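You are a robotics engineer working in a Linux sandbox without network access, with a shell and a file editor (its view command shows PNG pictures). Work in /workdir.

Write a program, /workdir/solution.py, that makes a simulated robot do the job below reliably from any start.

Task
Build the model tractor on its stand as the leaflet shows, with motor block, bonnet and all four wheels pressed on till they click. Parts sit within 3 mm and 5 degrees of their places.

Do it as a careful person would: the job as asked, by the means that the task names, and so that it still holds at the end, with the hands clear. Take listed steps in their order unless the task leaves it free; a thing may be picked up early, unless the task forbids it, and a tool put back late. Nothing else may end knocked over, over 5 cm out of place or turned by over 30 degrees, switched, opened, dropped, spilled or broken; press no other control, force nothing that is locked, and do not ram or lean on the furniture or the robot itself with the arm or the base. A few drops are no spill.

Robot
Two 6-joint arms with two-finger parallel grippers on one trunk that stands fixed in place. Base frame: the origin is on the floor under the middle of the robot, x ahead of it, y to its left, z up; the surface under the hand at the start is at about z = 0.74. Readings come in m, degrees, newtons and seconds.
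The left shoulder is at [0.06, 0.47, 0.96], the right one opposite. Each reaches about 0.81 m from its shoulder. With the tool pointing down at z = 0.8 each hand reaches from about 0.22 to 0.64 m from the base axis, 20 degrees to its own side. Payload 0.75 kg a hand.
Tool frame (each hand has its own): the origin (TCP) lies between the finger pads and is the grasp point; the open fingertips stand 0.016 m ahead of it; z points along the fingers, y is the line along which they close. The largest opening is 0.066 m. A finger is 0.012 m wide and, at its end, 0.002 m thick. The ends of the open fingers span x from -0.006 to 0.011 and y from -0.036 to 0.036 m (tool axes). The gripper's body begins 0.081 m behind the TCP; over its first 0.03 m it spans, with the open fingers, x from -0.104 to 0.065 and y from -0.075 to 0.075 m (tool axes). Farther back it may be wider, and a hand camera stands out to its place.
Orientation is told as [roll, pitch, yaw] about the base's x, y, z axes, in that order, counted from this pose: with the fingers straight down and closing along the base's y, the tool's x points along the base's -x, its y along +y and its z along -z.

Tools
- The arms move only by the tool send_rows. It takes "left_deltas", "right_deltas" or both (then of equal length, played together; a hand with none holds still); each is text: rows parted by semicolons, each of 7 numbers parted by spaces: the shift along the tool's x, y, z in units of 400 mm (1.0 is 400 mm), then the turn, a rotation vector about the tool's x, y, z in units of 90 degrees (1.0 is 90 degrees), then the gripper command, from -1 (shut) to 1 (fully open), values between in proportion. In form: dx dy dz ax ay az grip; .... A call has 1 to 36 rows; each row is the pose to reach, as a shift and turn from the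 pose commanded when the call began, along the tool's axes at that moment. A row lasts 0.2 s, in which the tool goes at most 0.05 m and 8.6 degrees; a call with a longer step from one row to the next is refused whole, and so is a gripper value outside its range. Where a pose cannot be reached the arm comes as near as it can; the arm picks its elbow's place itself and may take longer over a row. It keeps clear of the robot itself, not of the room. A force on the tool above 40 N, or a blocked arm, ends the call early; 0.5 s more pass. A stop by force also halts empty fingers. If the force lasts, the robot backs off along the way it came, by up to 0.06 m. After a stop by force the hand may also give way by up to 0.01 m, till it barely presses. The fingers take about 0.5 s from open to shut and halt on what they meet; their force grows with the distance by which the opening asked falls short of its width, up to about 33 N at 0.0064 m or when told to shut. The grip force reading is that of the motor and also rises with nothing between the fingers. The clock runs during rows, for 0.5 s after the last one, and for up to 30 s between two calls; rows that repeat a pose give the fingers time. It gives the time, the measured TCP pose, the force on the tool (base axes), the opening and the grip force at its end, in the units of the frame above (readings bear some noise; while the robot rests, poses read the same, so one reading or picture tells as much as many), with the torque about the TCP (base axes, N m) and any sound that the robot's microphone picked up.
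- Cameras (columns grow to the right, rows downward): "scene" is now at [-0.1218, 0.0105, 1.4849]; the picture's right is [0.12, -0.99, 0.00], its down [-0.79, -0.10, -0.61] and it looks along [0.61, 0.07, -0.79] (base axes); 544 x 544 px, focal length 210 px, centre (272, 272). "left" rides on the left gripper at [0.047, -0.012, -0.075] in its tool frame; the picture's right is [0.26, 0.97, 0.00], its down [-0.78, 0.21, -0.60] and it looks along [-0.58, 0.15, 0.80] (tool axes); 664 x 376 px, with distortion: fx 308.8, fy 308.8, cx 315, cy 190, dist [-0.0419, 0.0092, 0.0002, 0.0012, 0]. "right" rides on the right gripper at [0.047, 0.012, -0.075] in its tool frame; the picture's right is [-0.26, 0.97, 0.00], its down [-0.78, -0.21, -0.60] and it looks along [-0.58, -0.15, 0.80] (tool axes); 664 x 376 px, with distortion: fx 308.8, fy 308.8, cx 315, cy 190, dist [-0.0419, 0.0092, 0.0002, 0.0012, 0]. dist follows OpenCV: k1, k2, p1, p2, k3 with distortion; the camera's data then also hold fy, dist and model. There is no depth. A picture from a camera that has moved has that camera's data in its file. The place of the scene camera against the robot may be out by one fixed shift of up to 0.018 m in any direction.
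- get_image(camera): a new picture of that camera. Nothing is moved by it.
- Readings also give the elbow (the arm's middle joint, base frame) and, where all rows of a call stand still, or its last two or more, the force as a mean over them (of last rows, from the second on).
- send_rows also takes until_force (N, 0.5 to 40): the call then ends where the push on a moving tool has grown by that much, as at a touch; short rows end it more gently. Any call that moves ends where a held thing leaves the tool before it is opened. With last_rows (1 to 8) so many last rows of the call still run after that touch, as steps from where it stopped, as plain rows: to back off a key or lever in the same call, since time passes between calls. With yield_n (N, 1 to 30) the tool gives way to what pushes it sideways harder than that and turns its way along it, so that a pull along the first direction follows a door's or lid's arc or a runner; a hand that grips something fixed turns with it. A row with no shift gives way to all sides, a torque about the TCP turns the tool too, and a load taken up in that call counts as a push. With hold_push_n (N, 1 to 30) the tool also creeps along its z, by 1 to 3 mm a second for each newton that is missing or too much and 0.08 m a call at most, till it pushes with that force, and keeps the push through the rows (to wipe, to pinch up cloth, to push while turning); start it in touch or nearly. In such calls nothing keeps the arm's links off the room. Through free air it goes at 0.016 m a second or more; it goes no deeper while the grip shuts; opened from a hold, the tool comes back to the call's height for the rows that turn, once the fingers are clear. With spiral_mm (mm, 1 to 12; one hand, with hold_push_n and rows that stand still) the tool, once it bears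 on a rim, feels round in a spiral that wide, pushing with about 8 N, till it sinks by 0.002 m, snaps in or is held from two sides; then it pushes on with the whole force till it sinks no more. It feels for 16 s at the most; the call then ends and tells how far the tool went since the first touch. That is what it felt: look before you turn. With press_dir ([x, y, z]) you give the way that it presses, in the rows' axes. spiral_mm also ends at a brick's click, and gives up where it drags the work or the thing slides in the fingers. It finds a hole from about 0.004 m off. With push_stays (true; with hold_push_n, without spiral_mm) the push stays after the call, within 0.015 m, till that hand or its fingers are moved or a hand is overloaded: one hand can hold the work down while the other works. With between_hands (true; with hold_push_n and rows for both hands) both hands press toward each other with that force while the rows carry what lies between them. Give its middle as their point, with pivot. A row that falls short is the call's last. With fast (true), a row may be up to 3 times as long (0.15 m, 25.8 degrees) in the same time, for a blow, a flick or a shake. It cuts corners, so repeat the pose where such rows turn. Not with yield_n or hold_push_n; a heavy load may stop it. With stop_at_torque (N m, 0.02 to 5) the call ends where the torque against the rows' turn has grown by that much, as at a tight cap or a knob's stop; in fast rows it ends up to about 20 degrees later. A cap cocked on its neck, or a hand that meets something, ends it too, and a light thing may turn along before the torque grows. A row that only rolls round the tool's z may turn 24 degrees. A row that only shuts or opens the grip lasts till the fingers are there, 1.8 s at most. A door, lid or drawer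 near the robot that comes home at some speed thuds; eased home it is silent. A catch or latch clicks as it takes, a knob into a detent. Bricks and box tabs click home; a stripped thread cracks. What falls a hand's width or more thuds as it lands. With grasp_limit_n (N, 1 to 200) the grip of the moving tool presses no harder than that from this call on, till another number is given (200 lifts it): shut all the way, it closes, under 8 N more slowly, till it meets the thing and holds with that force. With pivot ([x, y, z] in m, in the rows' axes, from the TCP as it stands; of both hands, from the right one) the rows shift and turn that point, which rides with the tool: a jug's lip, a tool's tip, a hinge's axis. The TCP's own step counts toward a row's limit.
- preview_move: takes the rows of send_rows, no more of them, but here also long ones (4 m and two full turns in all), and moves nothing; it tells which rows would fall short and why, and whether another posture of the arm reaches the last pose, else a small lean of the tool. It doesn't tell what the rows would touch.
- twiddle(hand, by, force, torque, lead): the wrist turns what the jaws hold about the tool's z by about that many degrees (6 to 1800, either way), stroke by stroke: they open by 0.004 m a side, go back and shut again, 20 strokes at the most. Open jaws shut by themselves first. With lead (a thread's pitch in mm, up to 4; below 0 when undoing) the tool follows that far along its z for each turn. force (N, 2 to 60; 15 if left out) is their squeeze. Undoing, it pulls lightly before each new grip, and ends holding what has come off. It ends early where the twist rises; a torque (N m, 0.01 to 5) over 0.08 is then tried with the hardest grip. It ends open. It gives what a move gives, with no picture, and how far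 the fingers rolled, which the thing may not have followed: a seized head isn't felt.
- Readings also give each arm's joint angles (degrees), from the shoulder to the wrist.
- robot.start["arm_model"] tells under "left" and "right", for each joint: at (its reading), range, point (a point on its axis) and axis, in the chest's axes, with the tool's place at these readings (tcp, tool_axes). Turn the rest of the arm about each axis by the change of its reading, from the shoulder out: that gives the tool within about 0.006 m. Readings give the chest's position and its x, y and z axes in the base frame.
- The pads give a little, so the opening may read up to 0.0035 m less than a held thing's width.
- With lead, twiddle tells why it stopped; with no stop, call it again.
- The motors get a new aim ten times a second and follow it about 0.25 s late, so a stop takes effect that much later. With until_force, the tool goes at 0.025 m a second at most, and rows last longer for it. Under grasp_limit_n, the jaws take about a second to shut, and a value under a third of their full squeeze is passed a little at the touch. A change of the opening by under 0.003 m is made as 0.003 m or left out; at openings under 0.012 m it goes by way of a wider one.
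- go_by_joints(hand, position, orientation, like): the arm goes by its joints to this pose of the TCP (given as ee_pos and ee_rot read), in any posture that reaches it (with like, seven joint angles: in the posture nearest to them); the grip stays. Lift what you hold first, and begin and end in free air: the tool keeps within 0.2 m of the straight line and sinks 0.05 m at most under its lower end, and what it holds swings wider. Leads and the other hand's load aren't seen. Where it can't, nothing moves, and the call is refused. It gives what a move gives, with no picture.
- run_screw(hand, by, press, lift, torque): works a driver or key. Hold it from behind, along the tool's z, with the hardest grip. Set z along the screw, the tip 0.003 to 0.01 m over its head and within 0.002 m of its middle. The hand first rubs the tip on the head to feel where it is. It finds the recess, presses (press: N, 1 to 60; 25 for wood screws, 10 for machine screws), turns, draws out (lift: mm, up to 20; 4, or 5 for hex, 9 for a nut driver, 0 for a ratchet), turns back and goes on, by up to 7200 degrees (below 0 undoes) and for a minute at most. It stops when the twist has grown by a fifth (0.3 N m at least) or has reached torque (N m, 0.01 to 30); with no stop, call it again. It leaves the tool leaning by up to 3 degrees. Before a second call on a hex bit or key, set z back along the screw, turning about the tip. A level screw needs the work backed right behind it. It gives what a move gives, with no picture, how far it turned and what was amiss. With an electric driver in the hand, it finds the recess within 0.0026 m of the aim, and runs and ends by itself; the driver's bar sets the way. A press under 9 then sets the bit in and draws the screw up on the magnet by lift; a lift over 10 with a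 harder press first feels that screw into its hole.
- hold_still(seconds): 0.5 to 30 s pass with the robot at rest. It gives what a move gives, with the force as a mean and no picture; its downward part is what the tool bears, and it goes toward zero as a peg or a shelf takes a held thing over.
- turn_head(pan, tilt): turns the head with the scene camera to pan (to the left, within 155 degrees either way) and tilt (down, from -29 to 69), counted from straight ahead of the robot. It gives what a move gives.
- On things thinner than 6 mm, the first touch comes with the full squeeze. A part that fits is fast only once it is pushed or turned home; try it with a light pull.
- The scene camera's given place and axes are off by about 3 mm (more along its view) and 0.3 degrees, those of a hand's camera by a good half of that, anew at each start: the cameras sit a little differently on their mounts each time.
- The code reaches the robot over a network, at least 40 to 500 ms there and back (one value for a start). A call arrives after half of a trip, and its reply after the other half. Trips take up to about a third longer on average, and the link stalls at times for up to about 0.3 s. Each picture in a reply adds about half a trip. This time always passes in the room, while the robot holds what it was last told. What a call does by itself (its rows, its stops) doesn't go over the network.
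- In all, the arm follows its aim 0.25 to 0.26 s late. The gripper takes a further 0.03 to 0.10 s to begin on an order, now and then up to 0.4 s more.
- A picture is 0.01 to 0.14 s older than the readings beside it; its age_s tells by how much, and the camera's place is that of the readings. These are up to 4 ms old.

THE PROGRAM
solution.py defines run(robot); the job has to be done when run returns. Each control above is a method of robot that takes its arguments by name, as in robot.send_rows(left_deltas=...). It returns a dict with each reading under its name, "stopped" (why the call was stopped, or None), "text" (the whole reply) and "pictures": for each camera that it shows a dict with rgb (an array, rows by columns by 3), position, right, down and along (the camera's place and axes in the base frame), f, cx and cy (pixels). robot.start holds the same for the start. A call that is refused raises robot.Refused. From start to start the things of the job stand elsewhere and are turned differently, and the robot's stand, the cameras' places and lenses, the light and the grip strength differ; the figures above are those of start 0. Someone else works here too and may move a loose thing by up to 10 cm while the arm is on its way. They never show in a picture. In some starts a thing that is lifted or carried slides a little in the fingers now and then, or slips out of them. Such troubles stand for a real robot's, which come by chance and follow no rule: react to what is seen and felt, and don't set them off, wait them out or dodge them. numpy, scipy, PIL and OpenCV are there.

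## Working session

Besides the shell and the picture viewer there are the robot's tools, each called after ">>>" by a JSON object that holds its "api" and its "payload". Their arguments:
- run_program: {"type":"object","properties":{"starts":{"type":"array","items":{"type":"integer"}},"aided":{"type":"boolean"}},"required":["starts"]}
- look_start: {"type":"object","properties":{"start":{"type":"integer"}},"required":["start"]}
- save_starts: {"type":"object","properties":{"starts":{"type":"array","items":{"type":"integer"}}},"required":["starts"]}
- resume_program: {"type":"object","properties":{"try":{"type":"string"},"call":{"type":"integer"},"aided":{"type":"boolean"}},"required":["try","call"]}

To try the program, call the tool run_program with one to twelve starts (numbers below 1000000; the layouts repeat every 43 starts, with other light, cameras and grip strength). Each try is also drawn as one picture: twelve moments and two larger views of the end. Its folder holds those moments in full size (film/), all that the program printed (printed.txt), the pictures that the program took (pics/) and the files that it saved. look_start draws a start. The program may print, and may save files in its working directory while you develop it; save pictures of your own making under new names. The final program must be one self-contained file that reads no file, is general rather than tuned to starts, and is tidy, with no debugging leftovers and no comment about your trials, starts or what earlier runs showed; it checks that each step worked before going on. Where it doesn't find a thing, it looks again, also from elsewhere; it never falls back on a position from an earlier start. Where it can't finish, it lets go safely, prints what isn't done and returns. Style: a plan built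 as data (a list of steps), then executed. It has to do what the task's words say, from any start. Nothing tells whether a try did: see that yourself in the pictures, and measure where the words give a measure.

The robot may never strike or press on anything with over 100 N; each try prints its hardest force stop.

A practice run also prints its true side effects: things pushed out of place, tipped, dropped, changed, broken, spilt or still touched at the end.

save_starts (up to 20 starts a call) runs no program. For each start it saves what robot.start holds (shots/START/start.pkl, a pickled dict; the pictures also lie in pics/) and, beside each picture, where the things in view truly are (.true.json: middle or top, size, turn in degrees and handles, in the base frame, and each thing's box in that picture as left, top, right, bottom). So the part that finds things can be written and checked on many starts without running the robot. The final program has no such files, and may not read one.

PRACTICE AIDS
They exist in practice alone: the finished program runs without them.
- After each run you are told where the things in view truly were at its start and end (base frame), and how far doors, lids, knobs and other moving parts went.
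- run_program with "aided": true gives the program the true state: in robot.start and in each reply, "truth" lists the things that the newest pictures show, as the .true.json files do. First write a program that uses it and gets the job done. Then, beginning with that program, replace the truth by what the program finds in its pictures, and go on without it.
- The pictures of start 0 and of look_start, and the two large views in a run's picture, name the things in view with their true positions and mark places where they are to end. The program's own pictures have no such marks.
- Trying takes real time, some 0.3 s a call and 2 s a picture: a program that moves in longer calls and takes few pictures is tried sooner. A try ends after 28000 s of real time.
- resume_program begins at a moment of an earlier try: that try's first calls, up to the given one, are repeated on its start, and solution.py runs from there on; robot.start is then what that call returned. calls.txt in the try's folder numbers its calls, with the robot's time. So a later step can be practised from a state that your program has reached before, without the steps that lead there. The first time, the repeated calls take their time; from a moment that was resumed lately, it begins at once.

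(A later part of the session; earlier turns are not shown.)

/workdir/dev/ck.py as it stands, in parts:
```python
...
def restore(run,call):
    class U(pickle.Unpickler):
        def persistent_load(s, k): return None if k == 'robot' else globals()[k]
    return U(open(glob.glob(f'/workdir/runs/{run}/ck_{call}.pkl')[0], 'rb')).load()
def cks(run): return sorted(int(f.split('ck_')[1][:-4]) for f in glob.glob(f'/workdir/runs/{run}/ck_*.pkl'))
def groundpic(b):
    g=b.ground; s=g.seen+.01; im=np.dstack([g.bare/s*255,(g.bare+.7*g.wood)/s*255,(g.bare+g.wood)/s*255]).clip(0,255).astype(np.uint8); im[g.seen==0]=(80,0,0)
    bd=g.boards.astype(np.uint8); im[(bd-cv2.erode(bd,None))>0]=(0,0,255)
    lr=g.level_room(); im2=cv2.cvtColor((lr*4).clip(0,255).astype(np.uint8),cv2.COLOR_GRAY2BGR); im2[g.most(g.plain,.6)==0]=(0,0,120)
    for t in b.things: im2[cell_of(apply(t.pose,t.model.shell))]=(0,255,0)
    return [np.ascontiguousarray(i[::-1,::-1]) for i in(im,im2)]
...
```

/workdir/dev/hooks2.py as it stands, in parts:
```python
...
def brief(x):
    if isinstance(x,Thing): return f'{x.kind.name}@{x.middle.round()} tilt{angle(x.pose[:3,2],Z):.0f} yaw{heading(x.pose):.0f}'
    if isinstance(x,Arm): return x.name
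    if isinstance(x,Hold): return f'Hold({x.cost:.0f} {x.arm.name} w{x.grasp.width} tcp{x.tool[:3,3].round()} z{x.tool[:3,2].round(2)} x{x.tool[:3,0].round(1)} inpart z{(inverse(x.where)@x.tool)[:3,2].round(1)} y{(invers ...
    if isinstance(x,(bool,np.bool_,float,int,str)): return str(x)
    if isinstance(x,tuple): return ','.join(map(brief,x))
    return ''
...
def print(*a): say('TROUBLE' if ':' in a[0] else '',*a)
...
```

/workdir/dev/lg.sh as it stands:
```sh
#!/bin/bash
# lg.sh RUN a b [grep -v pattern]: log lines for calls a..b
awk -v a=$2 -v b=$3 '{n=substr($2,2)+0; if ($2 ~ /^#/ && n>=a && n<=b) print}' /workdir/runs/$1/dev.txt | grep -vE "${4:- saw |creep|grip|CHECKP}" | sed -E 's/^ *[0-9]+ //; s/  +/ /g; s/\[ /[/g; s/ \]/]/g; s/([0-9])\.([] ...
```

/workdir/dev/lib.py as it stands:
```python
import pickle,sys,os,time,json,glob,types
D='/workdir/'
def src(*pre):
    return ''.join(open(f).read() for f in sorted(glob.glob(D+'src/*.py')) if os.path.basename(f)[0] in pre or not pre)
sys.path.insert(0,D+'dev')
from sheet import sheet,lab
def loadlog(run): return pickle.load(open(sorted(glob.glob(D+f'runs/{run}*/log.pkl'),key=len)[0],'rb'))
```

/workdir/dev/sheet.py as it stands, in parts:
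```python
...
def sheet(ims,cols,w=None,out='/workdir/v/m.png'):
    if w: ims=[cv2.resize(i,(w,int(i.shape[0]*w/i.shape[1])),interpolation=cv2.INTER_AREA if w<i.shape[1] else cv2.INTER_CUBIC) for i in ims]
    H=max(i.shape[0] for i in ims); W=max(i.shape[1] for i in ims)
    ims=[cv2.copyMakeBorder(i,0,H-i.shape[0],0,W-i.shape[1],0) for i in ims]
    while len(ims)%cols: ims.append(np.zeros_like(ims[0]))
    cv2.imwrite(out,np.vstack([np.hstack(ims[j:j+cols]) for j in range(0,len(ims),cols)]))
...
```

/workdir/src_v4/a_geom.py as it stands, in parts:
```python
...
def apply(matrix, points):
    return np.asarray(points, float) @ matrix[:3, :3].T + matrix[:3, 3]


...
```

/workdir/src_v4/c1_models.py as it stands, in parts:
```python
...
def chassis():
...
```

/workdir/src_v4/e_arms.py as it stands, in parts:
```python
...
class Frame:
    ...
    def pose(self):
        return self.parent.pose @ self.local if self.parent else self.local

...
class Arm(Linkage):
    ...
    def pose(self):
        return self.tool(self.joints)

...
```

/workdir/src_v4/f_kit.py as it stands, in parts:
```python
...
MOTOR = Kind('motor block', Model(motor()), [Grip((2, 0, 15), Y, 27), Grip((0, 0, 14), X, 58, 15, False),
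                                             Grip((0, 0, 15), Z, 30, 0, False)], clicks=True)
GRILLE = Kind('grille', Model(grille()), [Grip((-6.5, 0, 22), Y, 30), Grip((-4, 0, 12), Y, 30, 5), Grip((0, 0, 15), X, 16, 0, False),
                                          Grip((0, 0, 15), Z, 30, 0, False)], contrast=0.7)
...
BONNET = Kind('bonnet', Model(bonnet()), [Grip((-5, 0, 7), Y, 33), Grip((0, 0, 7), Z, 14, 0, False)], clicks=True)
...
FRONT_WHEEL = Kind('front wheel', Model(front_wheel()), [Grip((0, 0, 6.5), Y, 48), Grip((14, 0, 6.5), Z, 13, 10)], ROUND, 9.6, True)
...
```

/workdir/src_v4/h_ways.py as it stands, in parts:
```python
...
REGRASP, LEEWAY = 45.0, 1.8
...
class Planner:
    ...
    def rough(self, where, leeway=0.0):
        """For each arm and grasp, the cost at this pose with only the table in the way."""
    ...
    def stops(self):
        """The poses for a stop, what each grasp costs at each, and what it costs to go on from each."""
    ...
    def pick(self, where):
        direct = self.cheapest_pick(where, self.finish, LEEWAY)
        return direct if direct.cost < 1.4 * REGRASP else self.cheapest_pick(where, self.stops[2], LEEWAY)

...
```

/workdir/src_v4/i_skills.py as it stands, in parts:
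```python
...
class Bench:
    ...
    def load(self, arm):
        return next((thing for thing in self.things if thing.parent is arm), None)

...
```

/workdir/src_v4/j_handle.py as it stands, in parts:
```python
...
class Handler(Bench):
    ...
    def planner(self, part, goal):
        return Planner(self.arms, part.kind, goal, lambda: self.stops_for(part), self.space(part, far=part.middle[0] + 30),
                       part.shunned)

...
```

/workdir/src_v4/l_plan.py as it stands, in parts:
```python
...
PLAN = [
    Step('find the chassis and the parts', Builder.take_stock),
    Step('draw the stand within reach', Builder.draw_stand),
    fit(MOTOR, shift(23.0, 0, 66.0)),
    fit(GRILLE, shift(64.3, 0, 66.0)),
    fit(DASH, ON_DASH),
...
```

View /workdir/v/m.png

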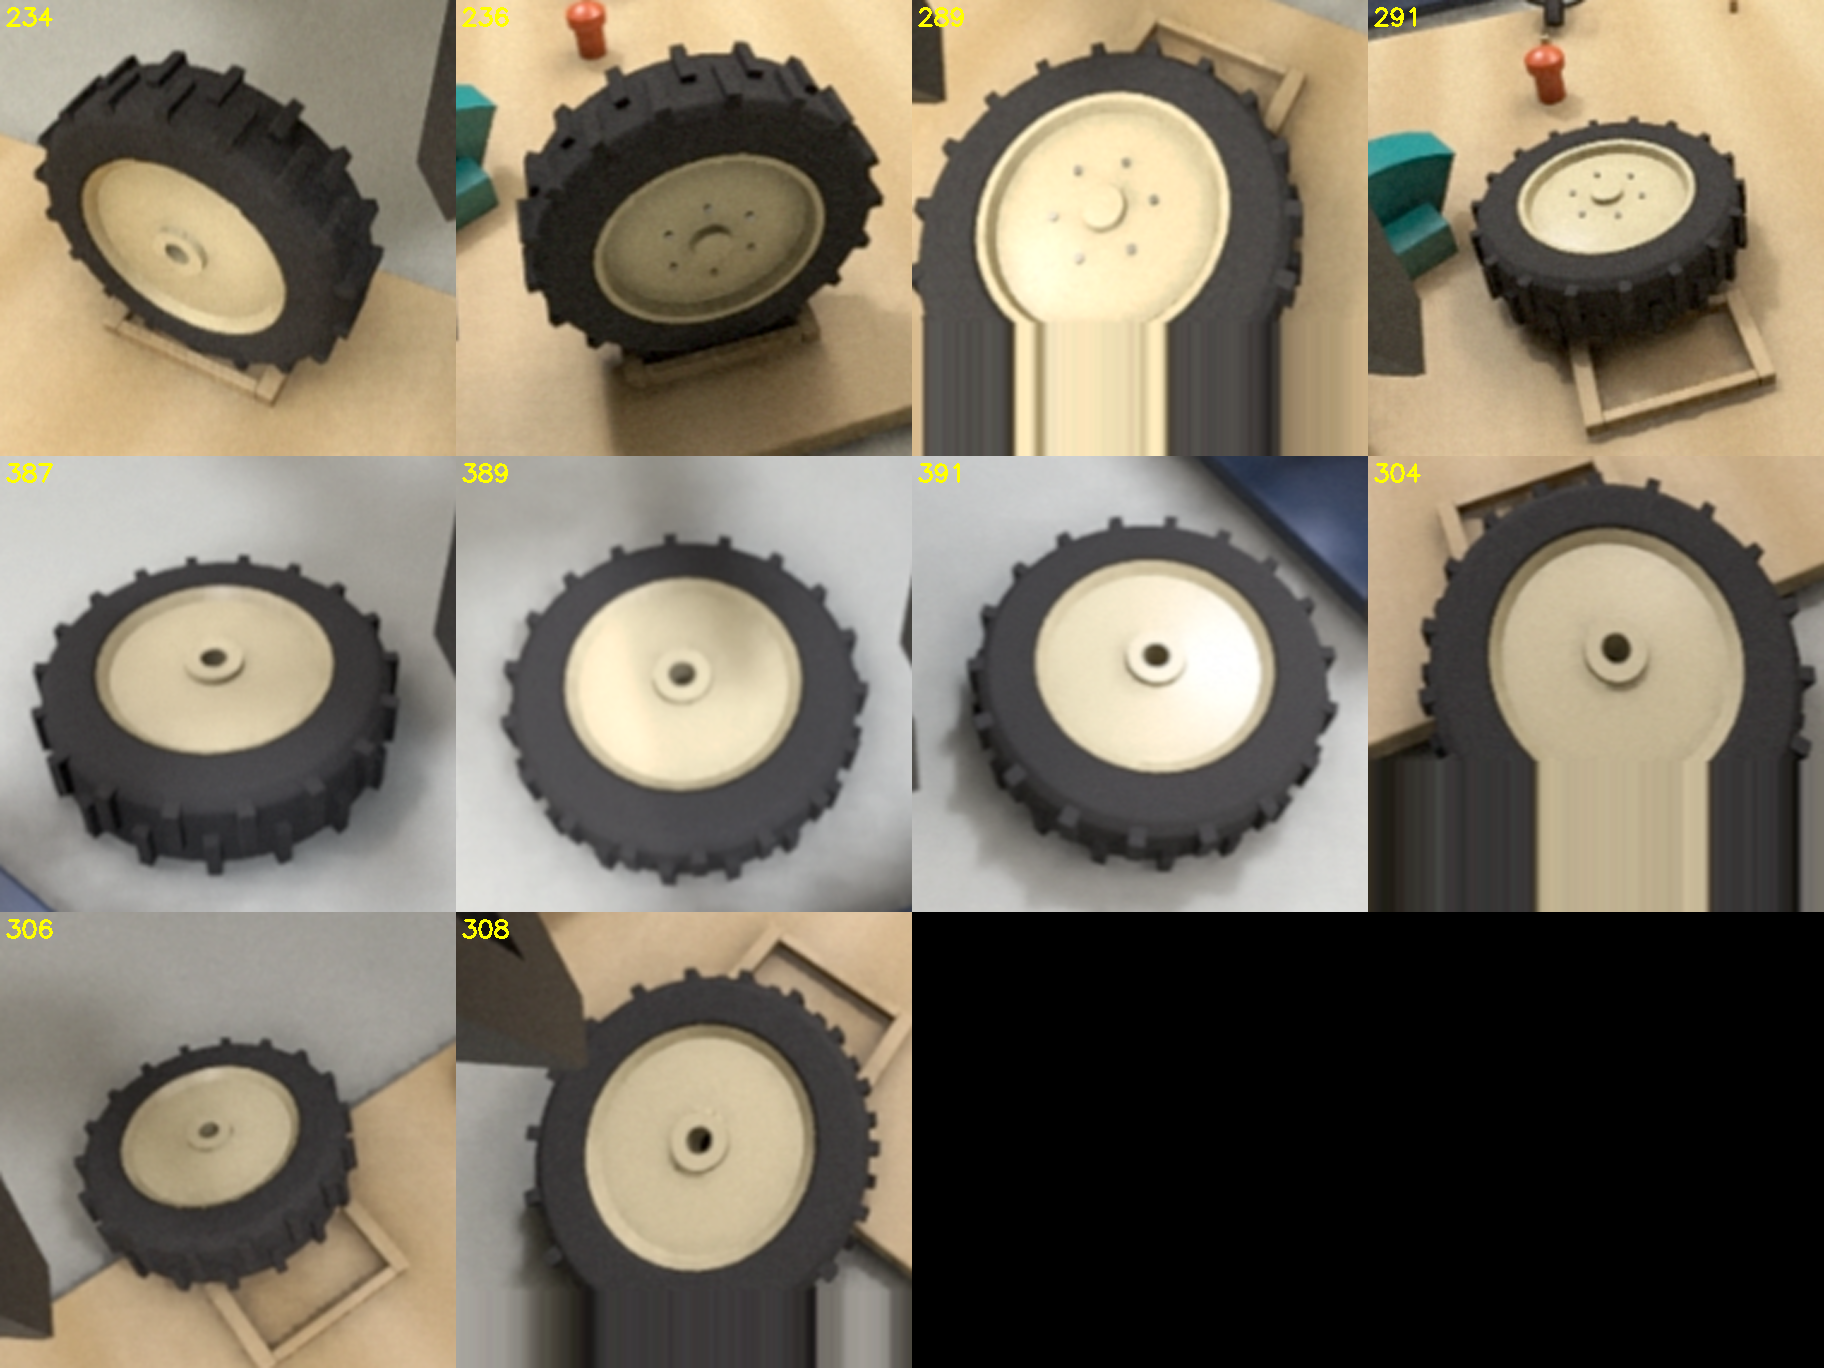

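```bash
cd /workdir; cat src/a_geom.py | sed -n 1,110p; sed -n 60,169p src/b_solids.py; cat dev/x5.py dev/build.py
```

```text
"""Builds the model tractor on its stand. Lengths are in mm, poses are 4 x 4 matrices."""
import copy
import itertools
from contextlib import contextmanager, nullcontext, suppress
from dataclasses import dataclass, replace
from functools import cached_property, lru_cache

import cv2
import numpy as np
from scipy.spatial import ConvexHull
from scipy.spatial.transform import Rotation

# ---------------------------------------------------------------- geometry

X, Y, Z = np.eye(3)


def pose(rotation=np.eye(3), place=(0, 0, 0)):
    matrix = np.eye(4)
    matrix[:3, :3], matrix[:3, 3] = rotation, place
    return matrix


def shift(x=0.0, y=0.0, z=0.0):
    return pose(place=(x, y, z))


def exp_rot(vector):
    return cv2.Rodrigues(np.asarray(vector, float))[0]


def log_rot(rotation):
    return Rotation.from_matrix(rotation[:3, :3]).as_rotvec()


def turn(axis, degrees):
    return pose(exp_rot(np.asarray(axis, float) * np.radians(degrees)))


def inverse(matrix):
    return pose(matrix[:3, :3].T, -matrix[:3, :3].T @ matrix[:3, 3])


def apply(matrix, points):
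    return np.asarray(points, float) @ matrix[:3, :3].T + matrix[:3, 3]


def unit(vectors):
    return vectors / np.maximum(np.linalg.norm(vectors, axis=-1, keepdims=True), 1e-9)


def twist(vector):
    """The pose for a shift and a rotation vector, given as six numbers."""
    return pose(exp_rot(vector[3:6]), vector[:3])


def untwist(matrix):
    return np.r_[matrix[:3, 3], log_rot(matrix)]


def apart(a, b):
    """Distance and angle in degrees between two poses."""
    step = untwist(inverse(a) @ b)
    return np.linalg.norm(step[:3]), np.degrees(np.linalg.norm(step[3:]))


def squared_up(axes, place):
    u, _, v = np.linalg.svd(np.array(axes, float).T)
    return pose(u @ v, place)


def swing(a, b):
    """The shortest turn that takes direction a to direction b."""
    axis = np.cross(a, b)
    if np.linalg.norm(axis) < 1e-9:
        axis = np.cross(a, X if abs(a[0]) < 0.9 else Y) * 1e-6
    return pose(exp_rot(unit(axis) * np.arctan2(np.linalg.norm(np.cross(a, b)), np.dot(a, b))))


def angle(a, b):
    return np.degrees(np.arccos(np.clip(np.dot(unit(a), unit(b)), -1, 1)))


def heading(matrix):
    return np.degrees(np.arctan2(matrix[1, 0], matrix[0, 0]))


def wrap(degrees):
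    return (degrees + 180) % 360 - 180


def adjoint(matrix):
    """Carries a twist from the axes of a pose into the axes in which that pose is given."""
    rotation = matrix[:3, :3]
    return np.block([[rotation, np.cross(matrix[:3, 3], rotation.T).T], [np.zeros((3, 3)), rotation]])


def spread(mm, degrees):
    """The covariance of a twist; each of the two may be one number or three."""
    return np.diag(np.r_[np.broadcast_to(mm, 3), np.radians(np.broadcast_to(degrees, 3))] ** 2)


def moved(matrix, step):
    return shift(*step) @ matrix


def circle(radius, count, laps=1):
    """Points round the z axis."""
    phases = np.arange(count) * 2 * np.pi * laps / count
    return np.c_[np.cos(phases), np.sin(phases), np.zeros(count)] * np.reshape(radius, (-1, 1))
            following = np.roll(rings, -1, 1)
            bands = np.cross(following[1:] - rings[:-1], rings[1:] - following[:-1]).reshape(-1, 3)
            caps = np.cross(rings[[0, -1]], following[[0, -1]]).sum(1)
            normals = unit(np.vstack([bands, caps]))
            middles = np.vstack([(rings[:-1] + following[:-1] + rings[1:] + following[1:]).reshape(-1, 3) / 4,
                                 rings[[0, -1]].mean(1)])
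            normals *= np.where(((middles - rings.mean((0, 1))) * normals).sum(1) < 0, -1, 1)[:, None]
            self.planes.append((normals, (normals * middles).sum(1) + solid.radius))
            corner = np.arange(levels * n).reshape(levels, n)
            face = np.vstack([np.full(n, len(bands)), corner[:-1], np.full(n, len(bands) + 1)])
            ends.append(count + np.c_[np.r_[corner.ravel(), corner[:-1].ravel()],
                                      np.r_[np.roll(corner, -1, 1).ravel(), corner[1:].ravel()]])
            sides.append(normals[np.c_[np.r_[face[:-1].ravel(), corner[:-1].ravel()],
                                       np.r_[face[1:].ravel(), np.roll(corner[:-1], 1, 1).ravel()]]])
            owner.append(np.full(len(ends[-1]), index))
            count += levels * n
        self.corners = np.vstack([s.rings.reshape(-1, 3) for s in solids])
        self.ends, self.sides, self.owner = np.vstack(ends), np.vstack(sides), np.concatenate(owner)
        self.radii = np.array([s.radius for s in solids])
        self.colours = np.array([COLOUR_NAMES.index(s.colour) for s in solids])
        self.creased = (np.array([s.creased for s in solids])[self.owner]
                        & ((self.sides[:, 0] * self.sides[:, 1]).sum(1) < 0.5))
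        self.middles = np.array([s.rings.mean((0, 1)) for s in solids])
        self.reaches = self.radii + [np.linalg.norm(s.rings - m, axis=2).max() for s, m in zip(solids, self.middles)]
        self.middle = (self.corners.min(0) + self.corners.max(0)) / 2
        self.reach = np.linalg.norm(self.corners - self.middle, axis=1).max()
        sharp = np.flatnonzero(self.creased)
        for side in (0, 1):
            beside = (self.corners[self.ends[sharp]].mean(1) - self.sides[sharp, 1 - side] * 0.3
                      + self.sides[sharp, side] * (0.2 + self.radii[self.owner[sharp], None]))
            self.creased[sharp[self.distance(beside) < 0]] = False

    def cast(self, eye, rays, skip=None):
        """Depth, solid and surface normal where each unit ray first meets the model."""
        depth, hit, normal = np.full(len(rays), np.inf), np.full(len(rays), -1), np.zeros((len(rays), 3))
        offsets = self.middles - eye
        near = offsets @ rays.T > np.sqrt(np.maximum((offsets ** 2).sum(1) - self.reaches ** 2, 0))[:, None]
        near[(offsets ** 2).sum(1) < self.reaches ** 2] = True
        if skip is not None:
            near[skip, np.arange(len(rays))] = False
        for index in np.flatnonzero(near.any(1)):
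            which = np.flatnonzero(near[index])
            normals, heights = self.planes[index]
            slope = normals @ rays[which].T + 1e-12
            reach = (heights - normals @ eye)[:, None] / slope
            entries = np.where(slope < 0, reach, -np.inf)
            enter = entries.max(0)
            nearer = (enter < np.where(slope > 0, reach, np.inf).min(0)) & (enter > 0) & (enter < depth[which])
            which = which[nearer]
            depth[which], hit[which], normal[which] = enter[nearer], index, normals[entries[:, nearer].argmax(0)]
        return depth, hit, normal

    def edges(self, eye, spacing):
        """Points on the outlines and creases seen from eye, spacing radians apart, hidden or not."""
        a, b = self.corners[self.ends[:, 0]], self.corners[self.ends[:, 1]]
        sight = (a + b) / 2 - eye
        distance = np.linalg.norm(sight, axis=1)
        facing = np.einsum('eij,ej->ei', self.sides, sight) / distance[:, None]
        outline = (facing[:, 0] < 0) != (facing[:, 1] < 0)
        usable = outline | (self.creased & (facing.max(1) < -0.15))
        length = np.linalg.norm(np.cross(b - a, sight), axis=1) / distance ** 2 * usable
        total = np.cumsum(length)
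        marks = np.arange(spacing / 2, total[-1], spacing)
        edge = np.searchsorted(total, marks)
        share = 1 - (total[edge] - marks) / length[edge]
        along = (b - a)[edge]
        points = a[edge] + along * share[:, None]
        bisector = unit(self.sides[edge].sum(1))
        across = unit(np.cross(along, points - eye))
        across *= np.where((across * bisector).sum(1) < 0, -1, 1)[:, None]
        points += np.where(outline[edge, None], across, bisector) * self.radii[self.owner[edge], None]
        return points, across, outline[edge], edge, share

    def distance(self, points):
        """For each point about how far it lies outside the model (below zero inside)."""
        gaps = np.linalg.norm(points[:, None] - self.middles, axis=2) - self.reaches
        result = np.full(len(points), 15.0)
        for index in np.flatnonzero((gaps < 15).any(0)):
            which = np.flatnonzero(gaps[:, index] < 15)
            normals, heights = self.planes[index]
            result[which] = np.minimum(result[which], (points[which] @ normals.T - heights).max(1))
        return result

    @cached_property
    def without_plate(self):
        return Model([solid for solid in self.solids if solid.colour != 'blue'])

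    @cached_property
    def main_colour(self):
        return np.bincount(self.colours, [ConvexHull(s.rings.reshape(-1, 3)).area for s in self.solids]).argmax()

    @cached_property
    def hull(self):
        ways = unit(np.array(list(itertools.product((-1, 0, 1), repeat=3)), float))
        return ConvexHull(np.vstack([(s.rings.reshape(-1, 1, 3) + ways * s.radius).reshape(-1, 3) for s in self.solids]))

    @cached_property
    def extremes(self):
        return self.hull.points[self.hull.vertices]

    @cached_property
    def shell(self):
        """Points all over the model's surface."""
        a, b = self.corners[self.ends[:, 0]], self.corners[self.ends[:, 1]]
        a, b = (end + unit(self.sides.sum(1)) * self.radii[self.owner, None] for end in (a, b))
        edges = np.vstack([np.linspace(p, q, 2 + int(np.linalg.norm(q - p) / 2.5)) for p, q in zip(a, b)])
        axes = [np.arange(low + 1, high, 4.0) for low, high in zip(edges.min(0), edges.max(0))]
        grid = np.array(np.meshgrid(*axes)).reshape(3, -1).T
        points = np.vstack([edges[self.distance(edges) > -0.5], grid[abs(self.distance(grid) + 2) < 2]])
        return points[np.unique(np.rint(points / 2), axis=0, return_index=True)[1]]
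Builder.sightings=quick_sightings
ATTEMPTS=3
run=guarded(dev_run)
import sys; sys.path.insert(0,'/workdir/dev')
from lib import *
s=src()
if len(sys.argv)>1:
    s+=open(D+'dev/hooks.py').read()+'\n'+''.join(open(D+'dev/'+f).read()+'\n' for f in sys.argv[1:])
open(D+'solution.py','w').write(s); compile(s,'solution.py','exec'); print('built',s.count('\n'),'lines')
```

```bash
cd /workdir; dev/lg.sh 015_start36 57 66 "CHECKP" 220; echo ======33; dev/lg.sh 015_start33 78 200 "CHECKP|creep|grip|saw|ways|route" 250 | head -32
```

```text
#57 < survey
#57 ===== 1 draw the stand within reach
#57 stand [477.51 33.53 739.94] -166.12 -> [363 43.53 739.94] front 295.0
#59 saw l chassis 0.44 754 [-0.4 -1 0.3] [-0.2 0 0.3]
#60 creep [-1 -2.3 -0.4] 0.4
#61 creep [0.5 2.4 -5] 0.5
#63 TROUBLE draw the stand within reach: the fingers did not get round the chassis
#64 grip 66.0 gap 66.0 0.2
#66 saw l chassis 0.48 825 [0.3 0.4 -0.2] [-0 -0 -0.2]
#66 < refind_chassis
#66 stand [477.3 33.43 739.99] -166.02 -> [363 43.43 739.99] front 295.0
======33
#79 < refind_chassis
#79 ===== 2 fit the motor block
#84 < inspect True motor block@[651 169 763] tilt91 yaw18 TRUE[-3 1 -0] tilt90 yaw-106
#84 < pick Hold(346 left w58 tcp[646 186 779] z[0.22 -0.66 -0.72] x[-0.2 0.7 -0.7] inpart z[-0 -0.7 0.7] y[1 0 -0] p[0 17 1])
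#90 < pick motor block@[652 169 763] tilt91 yaw18
#92 < stop Hold(277 left w58 tcp[532 108 778] z[0.69 0.13 -0.71] x[-0.7 -0.1 -0.7] inpart z[0 -0.7 0.7] y[1 0 -0] p[-0 17 1])
#99 < put motor block@[553 110 766] tilt89 yaw100
#103 < inspect True motor block@[553 112 763] tilt90 yaw100 TRUE[-4 0 -0] tilt90 yaw-80
#103 < pick Hold(210 left w30 tcp[547 124 779] z[0.12 -0.7 -0.7] x[-0.1 0.7 -0.7] inpart z[-0.7 -0.7 -0] y[0 0 1] p[13 17 15])
#109 < pick motor block@[553 111 763] tilt91 yaw100
#111 < stop Hold(254 left w30 tcp[457 130 791] z[0.69 0.13 -0.71] x[0.7 0.1 0.7] inpart z[-0.7 -0.7 -0] y[-0 -0 1] p[13 17 15])
#118 < put motor block@[472 129 779] tilt90 yaw-154
#123 < inspect True motor block@[474 131 778] tilt90 yaw-161 TRUE[-4 1 0] tilt90 yaw101
#123 < pick Hold(176 left w27 tcp[475 132 791] z[0.01 0 -1] x[-0.2 1 0] inpart z[-1 0 -0] y[0 -1 -0] p[13 0 18])
#129 < pick motor block@[474 131 778] tilt90 yaw-116
#131 < stop Hold(221 left w27 tcp[475 129 790] z[0.01 -0 -1] x[0.8 0.6 0] inpart z[-1 -0 -0] y[0 -1 -0] p[13 0 16])
#138 < put motor block@[472 130 778] tilt90 yaw7
#143 < inspect True motor block@[472 130 778] tilt90 yaw-101 TRUE[-4 0 0] tilt90 yaw41
#143 < pick Hold(176 left w27 tcp[479 133 791] z[0 0 -1] x[-0.8 -0.7 -0] inpart z[-1 0 -0] y[-0 1 0] p[13 0 12])
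#149 < pick motor block@[473 130 778] tilt90 yaw-98
#151 < stop Hold(221 left w27 tcp[480 133 792] z[-0.01 0 -1] x[-0.8 -0.7 0] inpart z[-1 0 0] y[0 1 0] p[15 0 10])
#158 < put motor block@[471 129 778] tilt90 yaw-67
#163 < inspect True motor block@[471 129 778] tilt90 yaw-152 TRUE[-3 -0 0] tilt90 yaw41
#163 < pick Hold(176 left w27 tcp[477 132 791] z[0 0 -1] x[-0.8 -0.7 -0] inpart z[-1 0 -0] y[-0 1 -0] p[13 -0 12])
#169 < pick motor block@[473 128 778] tilt90 yaw154
#171 < stop Hold(221 left w27 tcp[478 132 793] z[-0 0 -1] x[-0.8 -0.7 0] inpart z[-1 0 0] y[0 1 0] p[15 0 12])
#178 < put motor block@[472 129 778] tilt90 yaw164
#183 < inspect True motor block@[472 129 778] tilt90 yaw158 TRUE[-4 0 0] tilt90 yaw41
#183 < pick Hold(176 left w27 tcp[478 132 791] z[0.01 -0 -1] x[-0.8 -0.7 -0] inpart z[-1 0 0] y[-0 1 -0] p[13 -0 12])
#189 < pick motor block@[473 128 778] tilt90 yaw140
#191 < stop Hold(221 left w27 tcp[479 133 792] z[-0.01 -0.01 -1] x[-0.8 -0.7 0] inpart z[-1 0 0] y[0 1 0] p[14 1 11])
#198 < put motor block@[472 129 779] tilt90 yaw110
```

```bash
cd /workdir; echo ===4; dev/lg.sh 015_start4 135 312 "CHECKP|creep|grip|saw|route" 200 | grep -vE "f.push|f.watch|f.feel" | head -48; echo ===5;  dev/lg.sh 015_start5 130 141 "CHECKP|creep|grip|saw|route" 200
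```

```text
===4
#140 >> the left tool went since the first touch: [-0.0004, 0.0005, -0.0059] | stopped in row 10 (left hand): it sank and bears again, or is held from two sides; the commanded pose is now the measured
#141 f.engage True [-0.2 -0.5 1.8] r[0 0.2 0.1] F [-1 0 5] 
#144 f.slide_on True [0.1 -0.8 1.5] r[-0.1 -0.1 0.1] F [-4 8 4] 
#145 >> heard: snap
#146 f.press_home True [-0.6 -0 0] r[-0.2 -0.1 -0.1] F [-5 7 5] CLICK
#148 ===== 3 fit the grille
#153 ways 1479/0.34 1002/0.17 954/0.18 847/0.17
#153 < inspect True grille@[528 183 763] tilt0 yaw25 TRUE[-4 2 1] tilt0 yaw24
#153 < pick Hold(0 left w30 tcp[524 181 782] z[0.01 -0 -1] x[-0.9 -0.4 -0] inpart z[-0 -0 -1] y[-0 1 0] p[-3 -0 33])
#161 TROUBLE fit the grille: the fingers did not close on the grille as they should
#164 < refind_chassis
#168 ways 1214/0.35 810/0.23 767/0.24 722/0.29
#168 < inspect True grille@[527 185 763] tilt0 yaw25 TRUE[-5 2 1] tilt0 yaw24
#168 < pick Hold(0 left w30 tcp[523 183 782] z[0 -0 -1] x[-0.9 -0.4 -0] inpart z[-0 -0 -1] y[-0 1 0] p[-3 0 33])
#174 < pick grille@[528 185 763] tilt0 yaw25
#176 FITTING grille left z [-0 0.01 -1] x [0.9 -0.4 -0]
#183 f.engage True [-0.4 1.8 -1.1] r[0 0.4 0.1] F [-1 3 7] 
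#186 f.slide_on False [9.1 0.4 -3.8] r[-1.8 -14.1 -0.8] F [-4 8 4] 
#191 f.witness True [-0.8 2.1 30.2] r[-2.2 0.8 -1.4] F [2 -2 -3] 
#196 f.engage True [-0.6 -0.6 1.6] r[0.1 -0.3 0] F [0 -0 2] 
#199 f.slide_on False [8.9 -0.2 -2.7] r[-0.1 -15.1 -0.4] F [0 -2 6] 
#204 f.witness True [-0.6 0.4 28.7] r[3.1 -0.6 1] F [2 -3 -4] 
#209 f.engage True [-0.4 0 3.5] r[0.2 -0.1 -0.4] F [0 -4 3] 
#212 f.slide_on False [8.3 -0.1 -2.9] r[-1.6 -13.3 -1.1] F [0 0 3] 
#217 f.witness True [0.1 -0.7 26.5] r[-1.8 0.4 -1.8] F [2 -3 -5] 
#222 f.engage True [-0.4 0.1 0.1] r[-0.1 -0.1 0.2] F [3 -2 7] 
#225 f.slide_on False [9.1 0.5 -3.3] r[1 -14.7 0.5] F [1 -1 5] 
#226 < stop Hold(58 left w30 tcp[431 247 789] z[-0.18 -0.14 -0.97] x[-0.7 -0.6 0.2] inpart z[-0.2 0 -1] y[-0 1 0] p[-2 -1 40])
#234 < put grille@[433 248 766] tilt0 yaw40
#234 TROUBLE fit the grille: the grille does not go on
#237 < refind_chassis
#241 ways 1580/0.36 1096/0.18 999/0.18 917/0.18
#241 < inspect True grille@[434 248 763] tilt0 yaw43 TRUE[-6 3 1] tilt0 yaw41
#241 < pick Hold(0 left w30 tcp[427 241 782] z[0 0 -1] x[0.7 0.7 0] inpart z[-0 0 -1] y[-0 -1 0] p[-9 -0 33])
#247 < pick grille@[433 249 763] tilt0 yaw42
#249 FITTING grille left z [0 0 -1] x [-0.9 0.4 -0]
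#256 f.engage True [-0 0.3 0] r[-0.1 -0.1 -0] F [-1 2 6] 
#259 f.slide_on True [-0.2 0.3 0.1] r[-0.1 -0.1 -0.2] F [-5 9 5] 
#262 < sits True grille@[317 60 820] tilt1 yaw158 TRUE[-2 5 1] tilt0 yaw157
#262 ===== 4 fit the dash
#267 ways -45/0.03 -142/0.03 -143/0.04 -150/0.04
#267 < inspect False dash@[471 339 768] tilt1 yaw102 TRUE[23 -49 3] tilt0 yaw91
#275 < sightings dash [501 288 769] 2363/0.34
#279 ways 2559/0.32 1624/0.22 1462/0.23 1397/0.25
#279 < inspect True dash@[499 288 771] tilt0 yaw92 TRUE[-5 2 0] tilt0 yaw91
#279 < pick Hold(0 left w30 tcp[499 293 779] z[0 0 -1] x[0 -1 -0] inpart z[-0 0 -1] y[0 1 -0] p[3 0 30])
#285 < pick dash@[499 289 771] tilt0 yaw91
#287 FITTING dash left z [-0 -0 -1] x [0.9 -0.4 0]
===5
#131 ===== 3 fit the grille
#136 ways 2321/0.38 2061/0.34 1933/0.34 1694/0.32
#140 < inspect True grille@[540 106 749] tilt90 yaw46 TRUE[-2 -3 -1] tilt90 yaw95
#140 < pick NOHOLD
#140 TROUBLE fit the grille: there is no way to take the grille
```

```bash
cd /workdir; export OMP_NUM_THREADS=1 OPENBLAS_NUM_THREADS=1; python3 - <<'E'
import pickle,numpy as np
np.set_printoptions(precision=1,suppress=True,linewidth=170)
L=pickle.load(open('runs/015_start36/log.pkl','rb'))
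for i in range(57,82):
    n,kw,r=L['calls'][i]
    if n=='get_image': continue
    print(i+1,n[:6],list(kw)[0][:5],np.array(r['left_ee_pos'])*1000,np.array(r['left_ee_rot']),np.array(r['left_ft_force']),np.array(r['left_joint angles']), np.array(kw.get('left_deltas','0 0 0').split(';')[-1].split()[:3],float)*400)
E
cat dev/ck.py; python3 dev/ov.py 015_start4 '[177,178,185,186,188,198]' 3 600
```

```text
58 send_r left_ [453.4  20.9 842.6] [ -3.6 -14.8  17. ] [-10.4  12.9   0.2] [ 53.   52.    0.   50.  -13.4  69.9  73.2] [-321.8  -32.6   80.2]
60 send_r left_ [456.6  18.2 833.8] [ -2.9 -14.7  17.4] [-10.1  12.5   0.7] [ 53.   54.6   0.   46.7 -13.5  71.4  73.5] [-2.2 -0.4  9.3]
61 send_r left_ [460.   23.3 821.4] [ -2.8 -15.1  17.2] [ 6.4 -8.8 -0.4] [ 52.5  54.7   0.   48.9 -14.   68.9  73.5] [-1.3  4.3  8.6]
62 send_r left_ [465.4  20.6 817.8] [ -3.5 -14.8  17.4] [-8.7 11.   1.4] [ 52.1  56.    0.   47.  -13.4  68.8  72.9] [-1.  -4.7  9.3]
63 send_r left_ [459.   20.4 846.8] [ -3.8 -14.7  17.4] [ 12.7 -14.3  -1.7] [ 52.5  52.8   0.   47.7 -13.1  71.2  72.7] [ -2.5  -2.  -44.9]
64 send_r left_ [458.2  20.7 847.2] [ -3.5 -14.8  17.4] [ 6.2 -7.1 -2.7] [ 52.6  52.7   0.   47.8 -13.3  71.5  72.8] [0. 0. 0.]
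65 send_r left_ [431.2  54.8 902. ] [ -1.1  -2.2 -43.3] [  9.5 -10.5  -0.6] [47.9 43.9  0.  52.4  1.  81.4  4.4] [ -1.5  38.6 -58.1]
67 send_r left_ [457.6  19.9 842.3] [ -3.3 -14.6  17.3] [-7.8  9.5  0.5] [ 52.7  53.4   0.   47.4 -13.2  71.4  72.9] [-39.4  -9.7  74.4]
69 send_r left_ [457.1  21.3 831.8] [ -3.1 -14.9  17.2] [ 2.3 -4.1  2. ] [ 52.7  53.6   0.   49.  -13.6  69.7  73.4] [ 4.6  5.1 11.8]
70 send_r left_ [457.9  19.8 828.2] [ -3.1 -14.9  17.3] [-8.7 11.7  1.3] [ 52.7  54.4   0.   48.1 -13.6  69.8  73.4] [-3.7 -4.4  1.7]
71 send_r left_ [463.8  19.7 817.4] [ -4.  -15.1  17.5] [-0.9 -0.1  3.2] [ 52.3  55.5   0.   48.2 -13.7  67.7  73.4] [-1.5  2.6 17.9]
72 send_r left_ [457.4  20.8 844.5] [ -3.2 -15.   17.2] [-0.1  0.4 -3.7] [ 52.8  52.9   0.   48.  -13.6  71.3  73. ] [ -5.   -5.9 -49.2]
73 send_r left_ [456.6  19.7 845.3] [ -3.4 -15.1  17.4] [ 3.7 -5.3 -2.5] [ 52.9  52.9   0.   47.9 -13.6  71.3  73.3] [0. 0. 0.]
74 send_r left_ [432.   54.6 901.1] [ -1.   -2.3 -43.2] [ 11.3 -12.   -1.1] [47.9 44.   0.  52.4  0.8 81.2  4.5] [ -2.7  39.7 -58.2]
76 send_r left_ [456.2  19.1 842.7] [ -3.3 -14.9  17. ] [-9.2 12.3  1. ] [ 52.9  53.2   0.   47.7 -13.4  71.2  72.9] [-39.7  -9.4  74.4]
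78 send_r left_ [456.2  18.8 835.3] [ -3.4 -14.8  17.3] [ 1.3 -1.2  2.1] [ 52.9  53.6   0.   48.2 -13.5  70.3  73.4] [ 2.5  5.6 12.6]
79 send_r left_ [458.3  24.1 822. ] [ -2.3 -14.7  17.2] [-3.7  5.9  1.1] [ 52.5  54.8   0.   48.6 -13.7  69.8  73.4] [-2.3  1.8  9.3]
80 send_r left_ [465.1  18.6 819.6] [ -4.2 -15.3  17.4] [-2.1  1.8  2.2] [ 52.3  55.6   0.   47.7 -13.7  67.9  73.2] [-3.8 -6.5  7. ]
81 send_r left_ [459.3  19.7 844.7] [ -3.9 -14.9  17.6] [ 7.2 -8.3 -3.6] [ 52.6  53.    0.   47.7 -13.3  70.9  73.1] [ -2.8  -3.4 -46.2]
82 send_r left_ [458.4  20.4 847.3] [ -3.5 -14.7  17.7] [-2.4  3.5 -3.8] [ 52.6  52.9   0.   47.3 -13.2  71.8  73.1] [0. 0. 0.]
import sys; sys.path.insert(0,'/workdir/dev')
from lib import *
exec(src()); np.set_printoptions(precision=1,suppress=True,linewidth=170)
def restore(run,call):
    class U(pickle.Unpickler):
        def persistent_load(s, k): return None if k == 'robot' else globals()[k]
    return U(open(glob.glob(f'/workdir/runs/{run}/ck_{call}.pkl')[0], 'rb')).load()
def cks(run): return sorted(int(f.split('ck_')[1][:-4]) for f in glob.glob(f'/workdir/runs/{run}/ck_*.pkl'))
def groundpic(b):
    g=b.ground; s=g.seen+.01; im=np.dstack([g.bare/s*255,(g.bare+.7*g.wood)/s*255,(g.bare+g.wood)/s*255]).clip(0,255).astype(np.uint8); im[g.seen==0]=(80,0,0)
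    bd=g.boards.astype(np.uint8); im[(bd-cv2.erode(bd,None))>0]=(0,0,255)
    lr=g.level_room(); im2=cv2.cvtColor((lr*4).clip(0,255).astype(np.uint8),cv2.COLOR_GRAY2BGR); im2[g.most(g.plain,.6)==0]=(0,0,120)
    for t in b.things: im2[cell_of(apply(t.pose,t.model.shell))]=(0,255,0)
    return [np.ascontiguousarray(i[::-1,::-1]) for i in(im,im2)]
if __name__=='__main__':
    ims=[]
    for run in sys.argv[1:]:
        b=restore(run,cks(run)[0]); ims+=groundpic(b); print(run,b.ground.front)
    sheet(ims,2,720)
```

View /workdir/v/m.png

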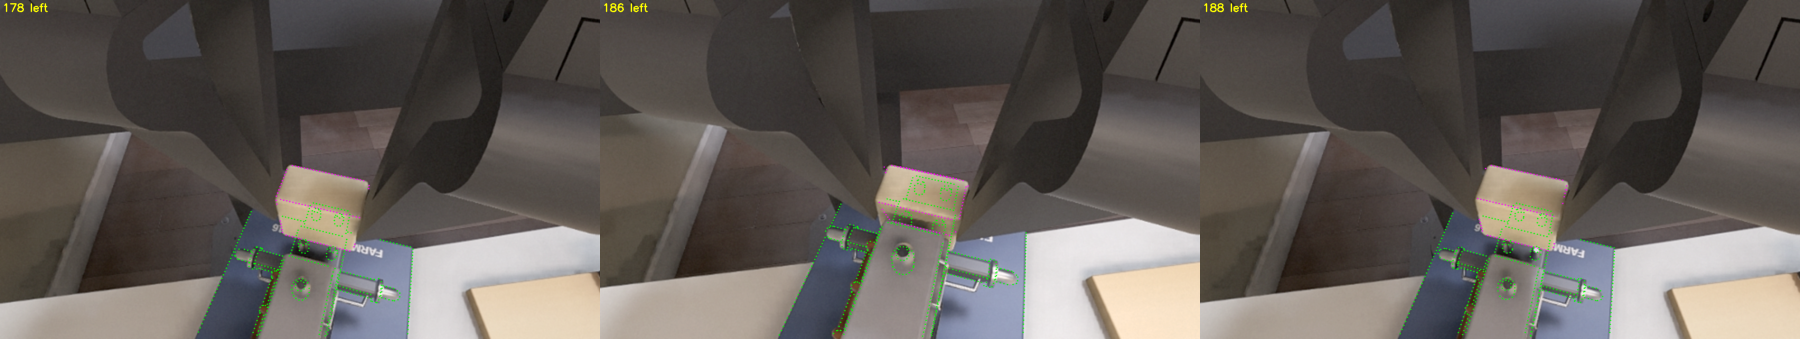

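```bash
cd /workdir; export OMP_NUM_THREADS=1 OPENBLAS_NUM_THREADS=1; cat > dev/k9.py <<'E'
import sys,time; ARGS=sys.argv[1:]; sys.argv=['x']
exec(open('/workdir/dev/ck.py').read().split("if __name__")[0])
exec(open('/workdir/dev/hooks2.py').read().split("def truth_near")[0])
def state(run,call,kind):
    """checkpoint before call, with the part of this kind where the last fit before call put it"""
    b=restore(run,max(c for c in cks(run) if c<=call))
    for p in loadlog(run)['pics']:
        for n,inc,s in p['fits']:
            if n==kind.name and p['call']<=call: where=p['pose2']@inc
    part=min((p for p in b.parts if p.kind is kind and p.place is None),key=lambda p:np.linalg.norm(p.middle-apply(where,kind.model.middle)))
    part.parent=None; part.local=where; part.found=True
    return b,part
def place_of(kind,k=0): return [s.details[1] for s in PLAN if s.details and s.details[0] is kind][k]
E
cat > /tmp/k.py <<'E'
exec(open('/workdir/dev/k9.py').read())
ims=[]
for run,call,kind in (('015_start33',143,MOTOR),('015_start5',140,GRILLE),('015_start4',310,BONNET),('015_start3',600,FRONT_WHEEL)):
    b,part=state(run,call,kind); t=time.time()
    pl=b.planner(part,b.chassis.pose@place_of(kind)); h=pl.pick(part.pose)
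    print(run,brief(part),brief(h),'grasps',len(kind.grasps),'finish',np.isfinite(pl.finish).sum(1),'stops',len(pl.stops[0]),'finite',np.isfinite(pl.stops[1]).sum(),'rough',np.isfinite(pl.rough(part.pose,LEEWAY)).sum(1),'%.1f'%(time.time()-t))
    print('  spots',np.unique([apply(w,kind.model.middle)[:2].round() for w in pl.stops[0]],axis=0).tolist())
    ims+=groundpic(b)[1:]
sheet(ims,2,720)
E
python3 /tmp/k.py; dev/lg.sh 015_start3 540 662 "CHECKP|creep|grip|saw|ways|route" 200 | head -14
```

```text
015_start33 motor block@[472. 130. 777.] tilt90 yaw-82 Hold(180 left w27 tcp[479. 133. 791.] z[-0.  0. -1.] x[-0.8 -0.7 -0. ] inpart z[-1.  0. -0.] y[-0.  1. -0.] p[13. -0. 12.]) grasps 354 finish [ 0 32] stops 990 finite 903 rough [39  1] 15.9
  spots [[367.0, 399.0], [445.0, 222.0], [472.0, 129.0], [475.0, -333.0], [508.0, 396.0], [550.0, 111.0], [556.0, -354.0], [556.0, -156.0], [589.0, 6.0], [592.0, 180.0], [634.0, -93.0]]
015_start5 grille@[540. 107. 748.] tilt90 yaw-6 NOHOLD grasps 466 finish [24 32] stops 864 finite 529 rough [25  0] 16.9
  spots [[337.0, -108.0], [343.0, 153.0], [403.0, -264.0], [412.0, 195.0], [478.0, -105.0], [490.0, -276.0], [505.0, 75.0], [544.0, 207.0], [553.0, -216.0], [571.0, 303.0], [601.0, -96.0], [601.0, 78.0]]
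015_start4 bonnet@[ 624. -249.  762.] tilt3 yaw98 NOHOLD grasps 215 finish [21  0] stops 648 finite 232 rough [0 0] 8.7
  spots [[418.0, -399.0], [448.0, 261.0], [457.0, -204.0], [559.0, -228.0], [601.0, 201.0], [637.0, 102.0]]
015_start3 front wheel@[ 400. -325.  781.] tilt0 yaw-4 Hold(104 right w48 tcp[ 399. -330.  791.] z[ 0.2  0.7 -0.7] x[-0.2 -0.7 -0.7] inpart z[ 0.7 -0.  -0.7] y[-0.  1. -0.] p[-6. -0. 17.]) grasps 276 finish [44 16] stops 240 finite 240 rough [ 0 32] 22.1
  spots [[355.0, 399.0], [406.0, 63.0], [436.0, 399.0], [451.0, -282.0], [457.0, 150.0], [517.0, 399.0], [523.0, 273.0], [526.0, -81.0], [526.0, 192.0], [601.0, -303.0], [610.0, 201.0], [622.0, -198.0]]
#540 < put front wheel@[404 -357 777] tilt89 yaw1
#540 TROUBLE fit the left front wheel: the chassis is not where it was
#543 < refind_chassis
#547 < inspect True front wheel@[403 -325 756] tilt0 yaw-2 TRUE[-5 647 17] tilt90 yaw-87
#547 < pick Hold(126 right w48 tcp[411 -317 769] z[-0.36 -0.34 -0.87] x[-0.6 -0.6 0.5] inpart z[-0.5 0 -0.9] y[-0 1 0] p[11 0 19])
#553 < pick front wheel@[404 -325 756] tilt0 yaw-2
#562 < put front wheel@[403 -325 756] tilt0 yaw-1
#567 < inspect True front wheel@[403 -324 756] tilt1 yaw-2 TRUE[-5 646 17] tilt90 yaw-87
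#567 < pick Hold(109 right w48 tcp[403 -334 770] z[0.03 0.7 -0.71] x[-0 -0.7 -0.7] inpart z[-0.7 -0 -0.7] y[0 -1 -0] p[9 0 20])
#573 < pick front wheel@[403 -324 756] tilt1 yaw-2
#582 < put front wheel@[403 -324 756] tilt0 yaw-2
#587 < inspect True front wheel@[403 -325 756] tilt1 yaw-5 TRUE[-5 647 17] tilt90 yaw-87
#587 < pick Hold(108 right w48 tcp[402 -335 770] z[0.06 0.7 -0.71] x[-0.1 -0.7 -0.7] inpart z[-0.7 -0 -0.7] y[0 -1 -0] p[9 0 20])
#593 < pick front wheel@[402 -325 756] tilt0 yaw-5
```

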